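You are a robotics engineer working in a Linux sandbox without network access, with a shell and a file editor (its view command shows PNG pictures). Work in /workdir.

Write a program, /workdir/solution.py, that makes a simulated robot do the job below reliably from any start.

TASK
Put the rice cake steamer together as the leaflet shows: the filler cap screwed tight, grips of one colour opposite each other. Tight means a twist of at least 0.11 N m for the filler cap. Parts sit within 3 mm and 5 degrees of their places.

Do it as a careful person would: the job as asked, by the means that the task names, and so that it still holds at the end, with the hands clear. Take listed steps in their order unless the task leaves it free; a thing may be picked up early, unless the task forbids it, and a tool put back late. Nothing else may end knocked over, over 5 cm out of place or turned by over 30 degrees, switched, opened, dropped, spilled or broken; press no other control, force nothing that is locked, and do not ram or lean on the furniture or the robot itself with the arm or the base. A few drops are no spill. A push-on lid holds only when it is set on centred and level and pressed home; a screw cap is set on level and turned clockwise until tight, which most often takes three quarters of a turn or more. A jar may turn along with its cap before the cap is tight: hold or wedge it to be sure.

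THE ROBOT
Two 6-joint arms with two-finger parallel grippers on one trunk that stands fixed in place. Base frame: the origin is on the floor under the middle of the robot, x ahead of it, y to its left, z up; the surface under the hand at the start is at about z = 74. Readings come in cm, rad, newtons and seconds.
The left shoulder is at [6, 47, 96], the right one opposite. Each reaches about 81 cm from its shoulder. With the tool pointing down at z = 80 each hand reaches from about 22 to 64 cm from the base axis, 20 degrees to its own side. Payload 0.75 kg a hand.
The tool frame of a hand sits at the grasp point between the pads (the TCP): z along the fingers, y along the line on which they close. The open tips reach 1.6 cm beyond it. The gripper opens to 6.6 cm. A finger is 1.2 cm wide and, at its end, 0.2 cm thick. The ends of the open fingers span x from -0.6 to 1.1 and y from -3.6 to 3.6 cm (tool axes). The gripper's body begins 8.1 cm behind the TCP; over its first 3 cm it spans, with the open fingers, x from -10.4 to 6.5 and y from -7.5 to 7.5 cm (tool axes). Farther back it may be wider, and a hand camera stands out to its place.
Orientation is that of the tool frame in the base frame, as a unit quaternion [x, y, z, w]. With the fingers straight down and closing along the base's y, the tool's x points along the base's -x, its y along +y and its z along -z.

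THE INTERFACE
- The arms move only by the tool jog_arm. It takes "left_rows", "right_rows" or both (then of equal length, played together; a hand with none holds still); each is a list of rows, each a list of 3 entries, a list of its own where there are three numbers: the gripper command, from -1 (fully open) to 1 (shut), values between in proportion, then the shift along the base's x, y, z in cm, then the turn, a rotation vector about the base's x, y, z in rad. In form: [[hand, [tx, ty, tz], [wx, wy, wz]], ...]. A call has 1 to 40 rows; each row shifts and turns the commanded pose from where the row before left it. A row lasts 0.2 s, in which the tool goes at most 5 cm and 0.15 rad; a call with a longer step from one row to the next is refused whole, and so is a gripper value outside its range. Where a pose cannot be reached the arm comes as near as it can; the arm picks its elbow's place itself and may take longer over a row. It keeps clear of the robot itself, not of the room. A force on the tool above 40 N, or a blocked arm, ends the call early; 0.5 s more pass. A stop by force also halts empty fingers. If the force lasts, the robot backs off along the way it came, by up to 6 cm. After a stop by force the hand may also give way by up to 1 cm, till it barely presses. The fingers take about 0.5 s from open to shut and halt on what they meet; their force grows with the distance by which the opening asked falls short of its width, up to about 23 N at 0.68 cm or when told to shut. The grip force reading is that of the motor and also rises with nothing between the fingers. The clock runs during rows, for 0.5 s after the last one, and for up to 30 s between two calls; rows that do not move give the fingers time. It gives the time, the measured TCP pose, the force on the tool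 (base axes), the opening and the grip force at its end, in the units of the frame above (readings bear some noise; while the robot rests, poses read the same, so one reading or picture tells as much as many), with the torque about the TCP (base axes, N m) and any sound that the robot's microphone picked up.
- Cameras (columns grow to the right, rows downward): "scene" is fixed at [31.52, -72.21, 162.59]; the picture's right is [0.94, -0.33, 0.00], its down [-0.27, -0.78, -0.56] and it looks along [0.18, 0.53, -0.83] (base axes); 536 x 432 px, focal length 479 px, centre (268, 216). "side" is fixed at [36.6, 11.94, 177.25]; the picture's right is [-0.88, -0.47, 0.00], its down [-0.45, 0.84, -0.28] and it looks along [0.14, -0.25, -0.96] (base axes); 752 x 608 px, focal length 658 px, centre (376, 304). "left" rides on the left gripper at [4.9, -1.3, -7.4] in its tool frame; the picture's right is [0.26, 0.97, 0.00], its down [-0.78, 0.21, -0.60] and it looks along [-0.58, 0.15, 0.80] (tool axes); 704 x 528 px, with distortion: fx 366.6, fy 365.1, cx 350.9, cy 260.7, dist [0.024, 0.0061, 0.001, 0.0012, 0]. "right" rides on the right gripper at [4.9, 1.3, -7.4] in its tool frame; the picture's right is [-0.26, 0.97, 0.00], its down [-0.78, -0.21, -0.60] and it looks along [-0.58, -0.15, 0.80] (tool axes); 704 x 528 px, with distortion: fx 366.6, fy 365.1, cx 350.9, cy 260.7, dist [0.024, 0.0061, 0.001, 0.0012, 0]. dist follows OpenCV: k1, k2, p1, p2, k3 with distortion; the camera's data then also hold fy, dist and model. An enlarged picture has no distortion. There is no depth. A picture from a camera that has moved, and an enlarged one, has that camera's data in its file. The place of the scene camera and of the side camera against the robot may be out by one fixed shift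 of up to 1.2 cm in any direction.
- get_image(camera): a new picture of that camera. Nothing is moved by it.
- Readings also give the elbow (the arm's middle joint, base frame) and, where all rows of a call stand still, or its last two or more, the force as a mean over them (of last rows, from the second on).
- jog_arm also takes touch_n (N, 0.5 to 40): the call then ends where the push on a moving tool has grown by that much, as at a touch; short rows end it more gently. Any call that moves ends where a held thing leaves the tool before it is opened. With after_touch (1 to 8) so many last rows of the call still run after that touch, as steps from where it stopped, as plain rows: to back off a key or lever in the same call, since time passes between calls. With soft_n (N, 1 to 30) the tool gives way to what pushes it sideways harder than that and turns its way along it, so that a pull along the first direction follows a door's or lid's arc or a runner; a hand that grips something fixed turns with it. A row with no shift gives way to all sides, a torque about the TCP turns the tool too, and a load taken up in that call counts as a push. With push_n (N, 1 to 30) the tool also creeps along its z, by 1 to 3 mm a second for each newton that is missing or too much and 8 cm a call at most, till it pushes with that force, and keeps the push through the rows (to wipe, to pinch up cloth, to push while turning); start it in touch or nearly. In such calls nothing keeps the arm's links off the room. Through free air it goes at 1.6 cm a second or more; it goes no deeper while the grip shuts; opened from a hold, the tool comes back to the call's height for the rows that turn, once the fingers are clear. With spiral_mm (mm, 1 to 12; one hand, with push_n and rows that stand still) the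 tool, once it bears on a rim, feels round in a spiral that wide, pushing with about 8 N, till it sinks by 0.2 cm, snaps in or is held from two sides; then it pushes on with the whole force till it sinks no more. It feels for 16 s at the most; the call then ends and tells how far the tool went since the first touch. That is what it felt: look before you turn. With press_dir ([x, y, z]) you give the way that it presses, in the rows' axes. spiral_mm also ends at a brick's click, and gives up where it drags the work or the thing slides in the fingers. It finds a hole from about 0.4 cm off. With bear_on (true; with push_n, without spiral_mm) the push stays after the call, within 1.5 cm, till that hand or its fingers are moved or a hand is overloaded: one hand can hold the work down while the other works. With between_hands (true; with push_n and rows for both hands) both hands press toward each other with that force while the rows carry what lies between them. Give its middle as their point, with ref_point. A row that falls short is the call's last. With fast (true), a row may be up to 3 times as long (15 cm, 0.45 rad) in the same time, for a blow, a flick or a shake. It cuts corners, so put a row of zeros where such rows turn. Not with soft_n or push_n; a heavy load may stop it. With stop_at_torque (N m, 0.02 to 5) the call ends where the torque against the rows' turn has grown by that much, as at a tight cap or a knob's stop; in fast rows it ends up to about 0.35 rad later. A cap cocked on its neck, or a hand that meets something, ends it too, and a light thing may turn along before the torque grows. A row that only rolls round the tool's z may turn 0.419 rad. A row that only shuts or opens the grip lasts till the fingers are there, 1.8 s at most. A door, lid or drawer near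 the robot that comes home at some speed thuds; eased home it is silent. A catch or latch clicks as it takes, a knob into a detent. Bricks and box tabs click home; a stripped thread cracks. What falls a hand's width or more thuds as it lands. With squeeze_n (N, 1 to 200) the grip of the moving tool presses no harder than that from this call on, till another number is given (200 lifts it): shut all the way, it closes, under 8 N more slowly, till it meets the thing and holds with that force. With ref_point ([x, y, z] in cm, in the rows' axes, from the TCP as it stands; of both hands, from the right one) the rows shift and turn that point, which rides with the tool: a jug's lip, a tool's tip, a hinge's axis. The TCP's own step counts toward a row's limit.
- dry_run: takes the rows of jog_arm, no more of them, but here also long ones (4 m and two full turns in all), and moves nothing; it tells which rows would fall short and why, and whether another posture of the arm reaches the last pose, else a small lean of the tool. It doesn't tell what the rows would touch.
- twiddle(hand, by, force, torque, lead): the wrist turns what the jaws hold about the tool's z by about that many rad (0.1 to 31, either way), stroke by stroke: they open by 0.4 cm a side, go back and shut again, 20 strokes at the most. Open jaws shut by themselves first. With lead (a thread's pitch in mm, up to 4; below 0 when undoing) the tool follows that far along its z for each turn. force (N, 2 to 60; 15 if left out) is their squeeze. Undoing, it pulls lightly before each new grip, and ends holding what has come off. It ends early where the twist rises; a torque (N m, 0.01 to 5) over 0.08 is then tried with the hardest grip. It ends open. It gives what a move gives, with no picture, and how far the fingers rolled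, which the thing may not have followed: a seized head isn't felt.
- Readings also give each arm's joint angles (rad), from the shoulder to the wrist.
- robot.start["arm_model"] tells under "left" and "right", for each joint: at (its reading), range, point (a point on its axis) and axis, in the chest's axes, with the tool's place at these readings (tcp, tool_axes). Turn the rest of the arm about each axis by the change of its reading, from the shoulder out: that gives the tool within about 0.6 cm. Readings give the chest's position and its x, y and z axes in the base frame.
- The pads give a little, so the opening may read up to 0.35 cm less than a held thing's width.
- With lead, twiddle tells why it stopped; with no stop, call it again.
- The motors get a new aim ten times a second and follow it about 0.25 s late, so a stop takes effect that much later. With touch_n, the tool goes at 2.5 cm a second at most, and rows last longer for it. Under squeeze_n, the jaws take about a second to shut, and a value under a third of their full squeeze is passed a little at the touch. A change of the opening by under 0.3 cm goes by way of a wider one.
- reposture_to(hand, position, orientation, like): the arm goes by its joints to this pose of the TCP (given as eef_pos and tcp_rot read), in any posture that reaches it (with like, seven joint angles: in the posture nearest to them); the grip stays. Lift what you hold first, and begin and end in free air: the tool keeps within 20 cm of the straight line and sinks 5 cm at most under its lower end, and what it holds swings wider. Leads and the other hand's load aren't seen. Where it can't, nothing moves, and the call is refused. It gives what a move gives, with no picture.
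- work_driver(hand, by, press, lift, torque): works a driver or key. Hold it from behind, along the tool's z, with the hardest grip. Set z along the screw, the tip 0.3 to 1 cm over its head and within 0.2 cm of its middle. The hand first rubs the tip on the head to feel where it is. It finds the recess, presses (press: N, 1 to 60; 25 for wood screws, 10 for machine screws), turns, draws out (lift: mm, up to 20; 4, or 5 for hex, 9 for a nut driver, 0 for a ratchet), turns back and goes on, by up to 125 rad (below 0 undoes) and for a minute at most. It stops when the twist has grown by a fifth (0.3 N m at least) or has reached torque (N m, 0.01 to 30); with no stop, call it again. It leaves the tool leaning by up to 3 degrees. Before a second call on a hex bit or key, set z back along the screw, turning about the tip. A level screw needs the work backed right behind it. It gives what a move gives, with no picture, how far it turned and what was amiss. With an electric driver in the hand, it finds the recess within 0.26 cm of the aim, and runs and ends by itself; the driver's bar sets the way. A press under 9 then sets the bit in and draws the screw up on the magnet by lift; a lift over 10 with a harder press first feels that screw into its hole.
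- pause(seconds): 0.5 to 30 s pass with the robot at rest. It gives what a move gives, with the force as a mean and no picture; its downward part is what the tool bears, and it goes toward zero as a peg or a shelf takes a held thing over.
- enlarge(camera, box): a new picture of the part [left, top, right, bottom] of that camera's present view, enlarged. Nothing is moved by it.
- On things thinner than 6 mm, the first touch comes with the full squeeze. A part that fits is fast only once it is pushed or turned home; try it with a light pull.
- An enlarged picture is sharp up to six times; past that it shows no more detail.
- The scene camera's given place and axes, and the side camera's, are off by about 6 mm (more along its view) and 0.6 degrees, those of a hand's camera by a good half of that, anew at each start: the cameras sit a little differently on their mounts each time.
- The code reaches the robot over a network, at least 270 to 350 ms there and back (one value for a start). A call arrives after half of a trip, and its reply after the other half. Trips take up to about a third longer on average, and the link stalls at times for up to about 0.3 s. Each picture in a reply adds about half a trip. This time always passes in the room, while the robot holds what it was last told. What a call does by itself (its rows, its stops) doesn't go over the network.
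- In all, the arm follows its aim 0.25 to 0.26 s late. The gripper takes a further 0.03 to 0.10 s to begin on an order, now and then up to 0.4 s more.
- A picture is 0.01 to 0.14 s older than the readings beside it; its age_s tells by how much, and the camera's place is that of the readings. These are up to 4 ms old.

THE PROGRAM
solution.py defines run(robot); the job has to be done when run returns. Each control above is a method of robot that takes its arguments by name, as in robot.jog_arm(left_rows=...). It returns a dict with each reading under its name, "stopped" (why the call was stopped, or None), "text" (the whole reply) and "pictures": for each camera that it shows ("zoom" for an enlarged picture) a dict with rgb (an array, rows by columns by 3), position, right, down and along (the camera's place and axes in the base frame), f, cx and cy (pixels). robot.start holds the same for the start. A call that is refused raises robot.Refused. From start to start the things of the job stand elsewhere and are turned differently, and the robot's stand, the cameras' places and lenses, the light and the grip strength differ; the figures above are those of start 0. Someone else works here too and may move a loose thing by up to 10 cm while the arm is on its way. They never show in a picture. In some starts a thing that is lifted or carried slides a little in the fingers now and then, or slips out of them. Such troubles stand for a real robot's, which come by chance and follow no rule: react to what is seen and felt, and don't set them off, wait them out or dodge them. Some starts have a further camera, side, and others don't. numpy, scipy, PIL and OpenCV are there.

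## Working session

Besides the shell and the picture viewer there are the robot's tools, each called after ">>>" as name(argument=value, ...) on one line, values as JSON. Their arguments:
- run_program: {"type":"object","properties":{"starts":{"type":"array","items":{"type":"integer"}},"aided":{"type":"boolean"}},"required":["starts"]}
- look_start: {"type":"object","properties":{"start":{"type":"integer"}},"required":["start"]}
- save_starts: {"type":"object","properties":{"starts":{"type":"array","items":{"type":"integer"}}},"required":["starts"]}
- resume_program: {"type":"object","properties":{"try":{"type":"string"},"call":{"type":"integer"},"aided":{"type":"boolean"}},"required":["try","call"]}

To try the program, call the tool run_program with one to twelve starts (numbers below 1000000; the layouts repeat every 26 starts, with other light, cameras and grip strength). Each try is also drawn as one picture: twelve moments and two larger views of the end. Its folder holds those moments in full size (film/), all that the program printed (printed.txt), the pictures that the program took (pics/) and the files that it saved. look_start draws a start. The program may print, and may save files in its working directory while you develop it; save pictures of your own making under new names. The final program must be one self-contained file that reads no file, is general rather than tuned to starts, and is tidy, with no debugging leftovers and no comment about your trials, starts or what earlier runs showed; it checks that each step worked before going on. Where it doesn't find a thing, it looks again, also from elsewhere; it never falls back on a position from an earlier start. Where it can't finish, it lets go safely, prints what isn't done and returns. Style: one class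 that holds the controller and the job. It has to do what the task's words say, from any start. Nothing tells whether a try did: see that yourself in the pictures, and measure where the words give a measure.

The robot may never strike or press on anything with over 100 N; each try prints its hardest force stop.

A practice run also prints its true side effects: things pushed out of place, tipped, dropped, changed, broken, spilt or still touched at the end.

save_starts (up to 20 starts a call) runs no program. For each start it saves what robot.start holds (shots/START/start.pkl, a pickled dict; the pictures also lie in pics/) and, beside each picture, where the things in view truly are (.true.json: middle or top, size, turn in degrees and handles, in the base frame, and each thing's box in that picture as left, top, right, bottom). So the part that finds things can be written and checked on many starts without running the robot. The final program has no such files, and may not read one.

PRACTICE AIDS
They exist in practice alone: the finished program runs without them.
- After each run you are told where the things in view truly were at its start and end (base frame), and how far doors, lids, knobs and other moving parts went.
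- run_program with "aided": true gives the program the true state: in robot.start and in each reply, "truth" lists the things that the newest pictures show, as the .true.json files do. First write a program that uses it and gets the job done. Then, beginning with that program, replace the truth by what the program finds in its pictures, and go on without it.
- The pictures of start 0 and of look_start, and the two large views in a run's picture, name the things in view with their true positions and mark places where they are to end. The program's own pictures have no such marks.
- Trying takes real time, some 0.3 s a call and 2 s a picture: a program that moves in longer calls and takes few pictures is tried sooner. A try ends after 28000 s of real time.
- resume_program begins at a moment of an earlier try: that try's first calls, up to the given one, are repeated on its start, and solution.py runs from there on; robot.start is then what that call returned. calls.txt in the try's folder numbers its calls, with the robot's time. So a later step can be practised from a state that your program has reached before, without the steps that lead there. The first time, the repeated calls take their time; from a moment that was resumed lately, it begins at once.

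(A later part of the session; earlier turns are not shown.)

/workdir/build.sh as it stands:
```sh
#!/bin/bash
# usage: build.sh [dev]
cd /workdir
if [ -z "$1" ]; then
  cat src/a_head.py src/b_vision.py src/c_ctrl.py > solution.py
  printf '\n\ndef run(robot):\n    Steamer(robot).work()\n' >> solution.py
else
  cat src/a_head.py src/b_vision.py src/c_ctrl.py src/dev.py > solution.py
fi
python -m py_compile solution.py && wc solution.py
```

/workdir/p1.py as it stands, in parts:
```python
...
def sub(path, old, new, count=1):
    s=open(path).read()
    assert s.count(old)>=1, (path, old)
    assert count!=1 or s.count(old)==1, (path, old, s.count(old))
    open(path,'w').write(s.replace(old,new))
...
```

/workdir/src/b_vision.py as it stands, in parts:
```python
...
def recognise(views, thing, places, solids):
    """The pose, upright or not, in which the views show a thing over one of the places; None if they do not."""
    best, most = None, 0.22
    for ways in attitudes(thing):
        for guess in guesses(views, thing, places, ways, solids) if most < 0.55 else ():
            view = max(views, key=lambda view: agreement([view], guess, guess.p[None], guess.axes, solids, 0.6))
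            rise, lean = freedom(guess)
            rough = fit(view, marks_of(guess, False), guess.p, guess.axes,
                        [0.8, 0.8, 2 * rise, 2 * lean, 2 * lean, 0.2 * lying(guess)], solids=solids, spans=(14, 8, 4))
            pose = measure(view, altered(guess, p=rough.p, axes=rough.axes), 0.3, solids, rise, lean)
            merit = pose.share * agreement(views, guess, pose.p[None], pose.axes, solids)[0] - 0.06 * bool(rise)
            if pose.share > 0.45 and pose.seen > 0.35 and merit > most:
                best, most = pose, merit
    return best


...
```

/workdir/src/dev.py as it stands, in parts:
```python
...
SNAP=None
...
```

```bash
cd /workdir && cat src/dev.py; cat res.py; cat mk.sh; head -20 p1.py
```

```text
import pickle, time, sys, traceback
np.set_printoptions(precision=2, suppress=True, linewidth=250)
NAMES={'steamer pot':'pot','splash guard':'guard','steamer lid':'lid','filler cap':'cap','rubber seal':'seal','bamboo tube':'tube','woven grip':'grip'}
def V(x): return '('+' '.join('%.2f'%v for v in np.ravel(x))+')'
def tap(name):
    f=globals()[name]
    def g(view,thing,*a,**k):
        r=f(view,thing,*a,**k); DEV.measured(name,view,thing,r,a,k); return r
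    globals()[name]=g
class Counted:
    def __init__(s,robot,n=0): s.r=robot; s.n=n; s.start=robot.start; s.Refused=robot.Refused
    def jog_arm(s,**k): s.n+=1; return s.r.jog_arm(**k)
    def get_image(s,**k): s.n+=1; return s.r.get_image(**k)
SNAP=None
class Dev(Steamer):
    def snapshot(s):
        D={k:v for k,v in vars(s).items() if k in('things','seats','routes','fixtures','table','pot','guard','lid','refusals')}
        D['arms']=[altered(a,view=None) for a in s.arms]; D['state']={k:v for k,v in s.state.items() if k!='pictures'}
        s.snaps[s.robot.n]=pickle.dumps(D); pickle.dump(s.snaps,open('snaps.pkl','wb'))
    def advance(s):
        if s.seats: s.snapshot(); s.log('-- call',s.robot.n)
        super().advance()
    def __init__(s,robot):
        global DEV; DEV=s; robot=Counted(robot); s.snaps={}; s.trace=[]
        s.out=open('log.txt','w'); s.truth=robot.start.get('truth',[]); s.n=0; s.meta=[]; s.last={}; s.quiet=False; s.t0=time.time()
        if SNAP:
            import base64,zlib
            s.robot=robot; robot.n=SNAP[0]; vars(s).update(pickle.loads(zlib.decompress(base64.b64decode(SNAP[1])))); s.left,s.right=s.arms
        else: super().__init__(robot)
        for n in('measure','measure_held','measure_seated'): tap(n)
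    def log(s,*a): print('%.0f'%s.state['time_s'],*a,file=s.out,flush=True)
    def true_of(s,kind,p,truth=None):
        base={'nozzle':'lid','neck':'lid'}.get(kind,kind)
        c=[t for t in (truth or s.truth) if NAMES.get(t['name'])==base]
        if not c: return np.full(3,np.nan),np.nan
        h=UP*SHAPES[base].height/2; t=min(c,key=lambda t:norm(np.array(t['centre'])-h-p)); f=np.array(t['centre'])-h
        if kind=='neck': f=f+LID_PLATE*UP
        if kind=='nozzle':
            N=f+ring(NOZZLE_CIRCLE,LID_PLATE,4,np.radians(t['yaw']+45)); f=N[apart(N,p).argmin()]
        return f,t['tilt']
    def measured(s,name,view,thing,r,a,k):
        if s.quiet or sys._getframe(2).f_code.co_name=='measure_seated': return
        who=sys._getframe(2).f_code.co_name; who=sys._getframe(3).f_code.co_name if who in('locate','check_hold') else who
        mid=r.p+(r.axes[:,2]-UP)*SHAPES[thing.kind].height/2; f,tilt=s.true_of(thing.kind,mid,view.truth)
        ref=view.p+view.R@a[0].foot if name=='measure_held' else thing.p
        s.log('  #%d'%view.n,name[8:] or 'see',who,thing.kind,V(r.p),'chg',V(r.p-ref),'err',V(mid-f),'lean %.1f/%.1f'%(np.degrees(np.arccos(min(r.axes[2,2],1))),tilt),'sh %.2f n %d'%(r.share,r.count),'sc %.2f seen %.2f'%(r.score,r.seen) if hasattr(r,'score') else '')
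        s.meta[view.n-1]['calls'].append((name,who,deepcopy(altered(thing,seat=bool(thing.seat))),[altered(x,thing=None,origin=None) if isinstance(x,Record) else x for x in a],k))
    def look(s,arm):
        r=s.robot.get_image(camera=arm.name); picture=r['pictures'][arm.name]; s.truth=r.get('truth',[]); s.n+=1
        arm.view=make_view(arm,picture,s.opening(arm)); arm.q=arm.view.q; arm.view.n=s.n; arm.view.truth=s.truth
        s.meta.append(dict(hand=arm.name,pic=dict(picture,rgb=None),opening=s.opening(arm),truth=s.truth,errors=arm.errors,balance=arm.balance,calls=[],who=sys._getframe(1).f_code.co_name))
        return arm.view
    def jog(s,arm,steps,**o):
        try: super().jog(arm,steps,**o)
        finally:
            s.trace.append(dict(t=s.state['time_s'],arm=arm.name,who=sys._getframe(1).f_code.co_name,q=arm.q,lag=arm.lag,aim=arm.aim,steps=steps,F=s.state[arm.name+'_contact_force'],T=s.state[arm.name+'_torque'],pose=s.pose(arm),truth=[(t['name'],t['centre'],t['tilt']) for t in s.state.get('truth',[])]))
            T=s.state['text']; h=[l for l in T.split('\n') if 'heard' in l]
            tr={NAMES.get(t['name']):t for t in s.state.get('truth',[])}
            if s.state['stopped'] or h or o: s.log('  jog',arm.name,*o.values(),'STOP',(s.state['stopped'] or '')[:90],*h,'roll %.2f'%arm.q[5],V(s.pose(arm)[0]),'F',s.state[arm.name+'_contact_force'],'tau %.2f'%(-s.reading(arm.name)[1][:,2]@s.state[arm.name+'_torque']),'open',s.opening(arm),*[(k,tr[k]['yaw'],tr[k]['centre']) for k in('cap','lid') if k in tr and o])
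    def steer(s,arm,offset,goal,step=.3,within=np.inf):
        t=s.state['time_s']; p,R=s.pose(arm); m0=p+R@offset-goal
        R0=R; r=super().steer(arm,offset,goal,step,within); p,R=s.pose(arm)
        x=''
        if arm.hold: f,tilt=s.true_of(arm.hold.thing.kind,p+R@offset,s.state.get('truth')); x='true %s tilt %.1f'%(V(f),tilt)
        s.log('  steer',r,'from',V(m0),'to',V(p+R@offset-goal),'%.0fs rot %.1f'%(s.state['time_s']-t,np.degrees(norm(rotvec(R@R0.T)))),'F',s.state[arm.name+'_contact_force'],x); return r
    def wiggle(s,arm,goal):
        m=s.held_foot(arm)-goal; super().wiggle(arm,goal); f,tilt=s.true_of(arm.hold.thing.kind,s.held_foot(arm),s.state.get('truth'))
        s.log('  wiggle from',V(m),'to',V(s.held_foot(arm)-goal),'F',s.state[arm.name+'_contact_force'],'true',V(f),tilt)
    def survey(s):
        s.quiet=True
        try: super().survey()
        finally: s.quiet=False
        T=list({(t['name'],*np.round(t['centre'][:2])):t for m in s.meta for t in m['truth']}.values())
        s.log('SURVEY',s.table.ravel(),'real %.0f'%(time.time()-s.t0))
        for a in s.arms: s.log('  ',a.name,V(1e3*a.errors[:6]),V(a.errors[6:9]),V(a.errors[11:14]),V(a.balance))
        for t in s.things: s.log('  ',t.kind,t.colour or '',V(t.p),'err',V(t.p-s.true_of(t.kind,t.p,T)[0]))
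    def choose_routes(s):
        super().choose_routes(); s.log('ROUTES',s.routes,'real %.0f'%(time.time()-s.t0))
    def pick(s,plan):
        s.log('INSTALL' if plan.seat else 'HOP',plan.arm.name,plan.thing.kind,V(plan.thing.p),'>',V(plan.foot),'tilt %.0f'%np.degrees(plan.tilt),'swing %.0f %.0f'%tuple(np.degrees(a-bearing(p-plan.arm.shoulder)) for a,p in((plan.azimuth,plan.thing.p),(plan.final,plan.foot))),'effort %.1f'%plan.effort)
        super().pick(plan); s.log('  open',s.opening(plan.arm))
    def drag(s,plan):
        s.log('DRAG',plan.arm.name,V(s.pot.p),'>',V(plan.foot),'cost %.1f'%plan.cost); super().drag(plan)
    def enter(s,arm,seat,az):
        r=super().enter(arm,seat,az); s.log('  ENTER',seat.kind,r); return r
    def search(s,thing):
        s.log('SEARCH',thing.kind,V(thing.p)); super().search(thing); s.log('  found',V(thing.p),s.true_of(thing.kind,thing.p))
    def attempt(s,action,*a):
        def act():
            try: action(*a)
            except Exception as e:
                s.log('SETBACK',repr(e),[(t['name'],t['centre'],t['tilt']) for t in s.state.get('truth',[]) if t.get('tilt',0)>8]); raise
        return super().attempt(act)
def run(robot):
    s=Dev(robot)
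    try: (EXPERIMENT if 'EXPERIMENT' in globals() else Dev.work)(s)
    except Exception: s.log(traceback.format_exc()); print(traceback.format_exc()[-600:])
    s.log('END real %.0f'%(time.time()-s.t0))
    pickle.dump(dict(ideal={a.name:vars(a.ideal) for a in s.arms},meta=s.meta,trace=s.trace),open('meta.pkl','wb'))
# res.py RUN CALL [experiment.py]: builds a solution.py that goes on from a snapshot
import sys,pickle,base64,zlib,os
os.system('./build.sh dev')
S=pickle.load(open(f'runs/{sys.argv[1]}/snaps.pkl','rb')); n=int(sys.argv[2])
with open('solution.py','a') as f:
    f.write(f'\nSNAP=({n},{base64.b64encode(zlib.compress(S[n]))!r})\n')
    if len(sys.argv)>3: f.write(open(sys.argv[3]).read())
export OMP_NUM_THREADS=1 OPENBLAS_NUM_THREADS=1
(python mock.py $(seq 0 12) > tmp/mk0.txt 2>&1 & python mock.py $(seq 13 25) > tmp/mk1.txt 2>&1; wait); cat tmp/mk0.txt tmp/mk1.txt > tmp/mk.txt
import re
def sub(path, old, new, count=1):
    s=open(path).read()
    assert s.count(old)>=1, (path, old)
    assert count!=1 or s.count(old)==1, (path, old, s.count(old))
    open(path,'w').write(s.replace(old,new))
A,B,C='src/a_head.py','src/b_vision.py','src/c_ctrl.py'
# ---- head
sub(A,"""ERROR_SPREAD = np.array([0.03, 0.012, 0.012, 0.08, 0.04, 0.05, 0.7, 0.4, 0.35, 0.005, 0.007] + [0.3, 0.25, 0.4] + [0.005] * 3)
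""","""# How far off an arm may be: joint zeros, its base's shift and lean, its camera's shift and turn.
ERROR_SPREAD = np.r_[0.03, 0.012, 0.012, 0.08, 0.04, 0.05, 0.7, 0.4, 0.35, 0.005, 0.007, 0.3, 0.25, 0.4, [0.005] * 3]
""")
sub(A,"""CLOSE_UPS = ((12, 98, 0, 0), (10, 96, 1.0, 0), (10, 96, -1.0, 0), (7, 92, 0, 0.5), (8, 92, 0.5, 0.25), (8, 92, -0.5, 0.25))
""","""CLOSE_UPS = ((12, 98, 0, 0), (10, 96, 1.0, 0), (10, 96, -1.0, 0),
             (7, 92, 0, 0.5), (8, 92, 0.5, 0.25), (8, 92, -0.5, 0.25))
""")
sub(A,"""INSTALL_TILTS, HOP_TILTS = (0, 10, 20, 28), (0, 10, 20, 28, 36, 44, 50)
""","""# The hand's tilts against a part's axis, in degrees. A hop moves a part to another place on the table.
INSTALL_TILTS, HOP_TILTS = (0, 10, 20, 28), (0, 10, 20, 28, 36, 44, 50)
RIGHTING_TILTS = HOP_TILTS + (-10, -20, -28, -38, -44, -50)
```

```bash
cd /workdir && python - <<'E'
exec(open('p1.py').read().split('# ---- head')[0])
sub(B,"    best, most = None, 0.22\n","    best, most = None, 0.1 if thing.seat else 0.22\n")
E
./build.sh dev; export OMP_NUM_THREADS=1 OPENBLAS_NUM_THREADS=1; (timeout 500 python mock.py 0 | tail -5) & (timeout 500 python mock.py 3 | tail -5); wait; cat rec.py; cat vt.py | head -60; ls runs | tail -30
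```

```text
 1870 12158 99203 solution.py
[[[62.0, -52.0]], []] 252 1.9
[[[62.0, -52.0]], [[62.0, -62.0], [52.0, -70.0]]] 251 2.8
[[[62.0, -52.0]], [[62.0, -58.0]]] 253 1.2
The steamer is put together.
== 0 cpu 58 rows 2899 calls 545 pics 182 hops 4 best 123 of 24 left 0 [survey travel room -0.1 [ 55. 550.  -9. 500. 200.] other 71 lim (array([4]), array([-0.09,  0.51,  0.56, -0.1 ,  2.22, -0.54]))] r:POT(65,-18)>(63,-30)c2 IN:guard/c6t28 r:POT(63,-30)>(59,-44)c2 r:grip(50,-1)>(55,-28)t20 [hop lid put_down seen lid 0.32] l:lid(67,6)>(57,-5)t50 IN:lid/c3t28 [in seal seated seen 0.31] [in seal seated seen 0.38] [in seal seated seen 0.38] IN:seal/c7t28 [in seal seated seen 0.38] IN:grip/c9t20 [in grip guide seen 0.57] l:grip(42,21)>(41,-6)t20 l:grip(55,22)>(41,-6)t20
[[[57.0, -12.0]], [[55.0, -30.0]]] 252 1.7
[[[57.0, -12.0]], [[57.0, -36.0]]] 252 1.8
[[[57.0, -12.0]], [[53.0, -40.0]]] 252 1.8
The steamer is put together.
== 3 cpu 71 rows 3200 calls 577 pics 192 hops 6 best 112 of 24 left 0 r:seal(47,-18)>(43,-57)t0 r:POT(58,-1)>(51,-11)c2 r:POT(51,-11)>(55,-45)c2 r:cap(39,-3)>(51,-23)t0 l:lid(65,39)>(44,-8)t28 [in seal seated seen 0.31] [in seal seated seen 0.38] IN:seal/c5t28 l:seal(44,27)>(37,-3)t10 [in seal seated seen 0.38] IN:grip/c5t28 [in grip guide seen 0.59] l:grip(45,20)>(35,-1)t10 [in grip inspect seen lid 0.33] l:grip(48,47)>(35,-1)t10
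exec(open('rv.py').read().split("if __name__")[0]); exec(open('src/c_ctrl.py').read())
import re
def searches(run):
    L=open(f'runs/{run}/log.txt').read().split('\n'); R=Run(run); S=pickle.load(open(f'runs/{run}/snaps.pkl','rb')); last=0
    for i,l in enumerate(L):
        m=re.search(r'#(\d+)',l)
        if m: last=int(m[1])
        if ' SEARCH ' in l:
            call=int(L[i-1].split()[-1]); n=last+1
            while n<=len(R.meta) and R.meta[n-1]['who']!='overlook': n+=1
            if n+2>len(R.meta): continue
            s=Steamer.__new__(Steamer); vars(s).update(pickle.loads(S[call])); s.left,s.right=s.arms
            yield R,s,next(t for t in s.things if t.lost),n,call
def test(R,s,thing,n,scope=16):
    views=[R.view(k) for k in range(n,n+3)]
    solids=s.solids(s.pot,*s.placed()) if thing is s.pot or thing.seat else s.solids()
    places=resting_places(thing,solids,np.maximum(thing.p[:2]-scope,s.table[0]),np.minimum(thing.p[:2]+scope,(FIELD[1][0],s.table[1,1])))
    t=time.time(); pose=recognise(views,thing,places,solids); T=sum((v.truth for v in views),[])
    if pose:
        mid=pose.p+(pose.axes[:,2]-UP)*SHAPES[thing.kind].height/2; f,tilt=true_of(T,thing.kind,mid)
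        print(R.d,n,thing.kind,pose.p,'err',mid-f,'lean %.0f/%.0f'%(np.degrees(lean_of(pose)),tilt),'sh %.2f'%pose.share,'%.0fs'%(time.time()-t),flush=True)
    else: print(R.d,n,thing.kind,'NONE',true_of(T,thing.kind,thing.p),'%.0fs'%(time.time()-t),flush=True)
    return views,pose,solids
if __name__=='__main__':
    for run in sys.argv[1:]:
        for k,(R,s,thing,n,call) in enumerate(searches(run)):
            if k<3: test(R,s,thing,n)
exec(open('src/a_head.py').read()+open('src/b_vision.py').read()); from data import *
import time,sys
np.set_printoptions(precision=2,suppress=True,linewidth=220)
def arms_of(D):
    A={}
    for k,v in D['arms'].items():
        if 'ideal' in v: A[k]=Record(**v); continue
        g=dict(shoulder=v['shoulder'],lean=np.eye(3),offsets=np.zeros(6),upper=v['upper'],fore=v['fore'],hand=v['hand'],rise=v['rise'])
        A[k]=Record(name=k,ideal=Record(mount=v['given_mount'],**g),balance=np.ones(3),**g); set_errors(A[k],np.zeros(17))
    return A
def balance(arm,views):
    G=level_grid((42,-45),(72,45),1.0,TABLE)[None]; arm.balance=np.ones(3)
    c=np.vstack([colours(v,project(v,G))[0] for v in views]); c=np.log(c[c[:,3]>.99,:3]+1)
    arm.balance=np.exp(np.median(c.mean(1,keepdims=True)-c,0))
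def truths(p):
    return [Record(kind=NAMES[t['name']],c=np.array(t['centre']),p=np.r_[t['centre'][:2],t['foot_top_z'][0]],axes=turn(2,np.radians(t['yaw']+45*(t['name']=='steamer lid'))),capped=False,colour=None,tilt=t['tilt']) for t in p['truth']]
KINDS=[Record(kind=k,colour=c,capped=False) for k,c in(('cap',0),('seal',0),('grip','green'),('grip','purple'),('tube',0),('pot',0),('guard',0),('lid',0))]
def draw(im,view,marks,p,axes,col=(0,255,0)):
    for m in marks:
        P,_,_,s=contour(m,((view.eye-p)@axes)[None],30)
        for u in project(view,p+P[0][s[0]]@axes.T): cv2.circle(im,tuple(np.round(u).astype(int)),0,col,-1)
def all_truth(S):
    T={}
    for p in S:
        for t in truths(p): T[(t.kind,*np.round(t.p[:2]))]=t
    return list(T.values())
def ground(s):
    w=s.view.axes@s.ray; return s.view.eye+w*(s.height-s.view.eye[2])/w[2]
def set_all(A,C):
    for k,a in A.items(): set_errors(a,C[k])
def colour_of(V,t):
    sc=[sum(np.prod(match(v,marks_of(Record(kind='grip',colour=c))[:1],t.p[None],np.eye(3),1.))for v in V) for c in('green','purple')]
    return ('green','purple')[int(np.argmax(sc))]
def anchored(A,V,G):
    def res(x):
        set_all(A,dict(zip(A,x.reshape(len(A),17)*ERROR_SPREAD)))
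        for v in V: place_camera(v)
        return np.r_[np.concatenate([(ground(s)-s.true)[:2]/(s.error*norm(s.ray)+.02) for s in G]),x]
    r=optimize.least_squares(res,np.concatenate([a.errors/ERROR_SPREAD for a in A.values()]),loss='soft_l1',f_scale=1.,max_nfev=12); res(r.x)
011_start33
011_start34
011_start36
011_start37
011_start38
013_start0
013_start10
013_start3
013_start6
014_start3
015_start3
016_start0
016_start10
016_start13
016_start17
016_start3
016_start6
017_start17
018_start101
018_start102
018_start103
018_start104
018_start105
018_start106
018_start107
018_start108
018_start109
018_start110
018_start111
018_start112
```

```bash
cd /workdir && for f in runs/*/log.txt; do if grep -q "left the fingers" $f; then echo "== $f"; grep -n -E "^[0-9]+ (HOP|INSTALL|DRAG)|left the fingers|no longer|STOP [a-zA-Z].*(slip|left|held)" $f | awk '/left the fingers/{print; c++; if(c>=1) exit} !/left the fingers/{print}' | cut -c1-230 | tail -6; fi; done 2>/dev/null | head -90; ls runs | wc -l
```

```text
== runs/013_start10/log.txt
108:530 HOP left lid (56.31 8.20 74.00) > (53.48 0.04 74.00) tilt 28 swing 0 0 effort 6.1
114:552 HOP left lid (56.33 8.19 74.00) > (53.48 0.04 74.00) tilt 28 swing 0 0 effort 6.1
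120:574 HOP left lid (56.32 7.88 74.00) > (53.48 0.04 74.00) tilt 28 swing 0 0 effort 6.1
126:595 HOP left lid (56.34 8.20 74.00) > (53.48 0.04 74.00) tilt 28 swing 0 0 effort 6.1
133:623 HOP left lid (57.46 7.11 74.00) > (53.48 0.04 74.00) tilt 28 swing 0 0 effort 6.1
140:649 SETBACK RuntimeError('the lid has left the fingers')
== runs/013_start3/log.txt
92:512 HOP left lid (67.47 40.47 74.00) > (45.83 -6.83 74.00) tilt 28 swing 36 0 effort 6.9
98:536 HOP left lid (67.45 40.46 74.00) > (45.83 -6.83 74.00) tilt 28 swing 36 0 effort 6.9
108:586 INSTALL right lid (45.76 -6.94 74.00) > (55.12 -36.88 81.50) tilt 0 swing 24 0 effort 4.8
115:612 INSTALL right lid (45.88 -6.70 74.00) > (55.12 -36.89 81.50) tilt 0 swing 24 0 effort 4.8
130:660 INSTALL right cap (46.67 -22.07 74.00) > (55.27 -36.89 84.10) tilt 0 swing -36 0 effort 4.3
151:736 SETBACK RuntimeError('the cap has left the fingers')
== runs/013_start6/log.txt
61:351 DRAG right (54.75 -9.10 74.00) > (54.23 -39.21 74.00) cost 2.0
64:375 HOP left lid (61.34 23.10 74.00) > (55.43 -0.01 74.00) tilt 28 swing -12 0 effort 6.8
74:410 INSTALL right lid (55.49 -0.05 74.00) > (53.41 -38.56 81.50) tilt 28 swing 0 0 effort 7.2
81:445 INSTALL right lid (55.50 -0.24 74.00) > (53.46 -38.55 81.50) tilt 28 swing 0 0 effort 7.1
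88:479 INSTALL right lid (55.51 -0.22 74.00) > (53.49 -38.58 81.50) tilt 28 swing 0 0 effort 7.1
97:502 SETBACK RuntimeError('the lid has left the fingers')
== runs/018_start101/log.txt
43:289 DRAG right (64.53 -24.90 74.00) > (64.39 -65.31 74.00) cost 2.2
47:317 DRAG right (65.60 -64.29 74.00) > (48.39 -67.31 74.00) cost 2.0
51:337 HOP right seal (47.62 -5.10 74.00) > (44.49 -23.21 74.00) tilt 10 swing 0 0 effort 3.8
61:374 HOP right seal (49.04 6.71 74.00) > (58.49 -27.21 74.00) tilt 28 swing 0 -24 effort 6.2
71:415 HOP left lid (67.71 13.95 74.00) > (47.59 -2.11 74.00) tilt 36 swing -12 0 effort 7.2
75:438 SETBACK RuntimeError('the lid has left the fingers') []
== runs/018_start110/log.txt
22:168 DRAG right (57.81 -1.94 74.00) > (54.24 -9.28 74.00) cost 2.1
27:225 INSTALL right guard (58.07 -30.36 74.00) > (54.45 -8.94 78.60) tilt 20 swing 0 0 effort 6.6
33:247   jog right STOP stopped in row 15 (right hand): the held thing left the tool; the commanded pose is now th roll 0.01 (55.35 -17.47 87.81) F [10.2, 6.5, -1.4] tau -0.07 open 0.0
34:247 SETBACK RuntimeError('the guard has left the fingers') [('splash guard', [57.5, -26.9, 79.4], 28)]
52
```

```bash
cd /workdir && python - <<'E'
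exec(open('p1.py').read().split('# ---- head')[0])
sub('src/dev.py',"        if SNAP:\n","        if SNAP and robot.start['time_s']>5:\n")
E
grep -n "call" runs/018_start110/log.txt; python res.py 018_start110 97
```

```text
20:168 -- call 71
25:222 -- call 81
35:251 -- call 97
 1870 12160 99231 solution.py
```

>>> resume_program(try="018_start110", call=97, aided=true)

```text
start 110: the program ran to its end; ended at 2065 s after 876 calls; force stops 0; side effects: none; picture: runs/019_start110/film.png
truly, at the start (base frame, cm): steamer pot middle [57.9, -1.9, 78.2], turned 102.0 degrees; splash guard middle [58.2, -30.3, 75.3], turned 138.0 degrees; steamer lid middle [61.5, 23.1, 76.9], turned 4.0 degrees; rubber seal middle [41.9, 45.3, 74.6], turned -169.0 degrees; bamboo tube middle [36.4, -24.5, 81.2], turned -82.0 degrees; woven grip middle [39.6, 20.2, 76.7], turned 43.0 degrees; rubber seal middle [41.0, 2.1, 74.6], turned -155.0 degrees; bamboo tube middle [37.3, -30.4, 81.2], turned -82.0 degrees; woven grip middle [59.8, 40.2, 76.7], turned -104.0 degrees; rubber seal middle [39.2, -11.9, 74.6], turned 89.0 degrees; bamboo tube middle [38.1, -36.3, 81.2], turned -82.0 degrees; woven grip middle [46.7, 17.6, 76.7], turned -56.0 degrees; rubber seal middle [41.3, -5.5, 74.6], turned -100.0 degrees; bamboo tube middle [39.0, -42.3, 81.2], turned -82.0 degrees; woven grip middle [49.7, 46.2, 76.7], turned -163.0 degrees; filler cap middle [34.3, -5.0, 74.9], turned 6.0 degrees
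truly, at the end (base frame, cm): steamer pot middle [54.2, -38.7, 78.2], turned 99.0 degrees; splash guard middle [54.2, -38.7, 79.9], turned 82.0 degrees; steamer lid middle [54.3, -38.6, 84.4], turned -95.0 degrees; rubber seal middle [49.9, -42.4, 83.5], turned 102.0 degrees; bamboo tube middle [49.9, -42.4, 90.1], turned -104.0 degrees; woven grip middle [58.8, -35.0, 86.8], turned -83.0 degrees; rubber seal middle [50.6, -34.2, 83.5], turned 130.0 degrees; bamboo tube middle [50.6, -34.2, 90.1], turned -111.0 degrees; woven grip middle [58.1, -43.0, 86.8], turned 175.0 degrees; rubber seal middle [58.8, -34.9, 83.5], turned 54.0 degrees; bamboo tube middle [58.1, -43.1, 90.1], turned -125.0 degrees; woven grip middle [49.9, -42.4, 86.8], turned -120.0 degrees; rubber seal middle [58.1, -43.0, 83.5], turned 177.0 degrees; bamboo tube middle [58.8, -34.9, 90.1], turned -99.0 degrees; woven grip middle [50.6, -34.2, 86.8], turned 117.0 degrees; filler cap middle [54.3, -38.6, 84.5], turned 85.0 degrees
Setback: the guard has left the fingers
Setback: the guard does not go in
Setback: the right arm was stopped: stopped in row 7 (right hand): the arm was blocked; the commanded pose is now the measured one
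Setback: the lid has left the fingers
The steamer is put together.
```

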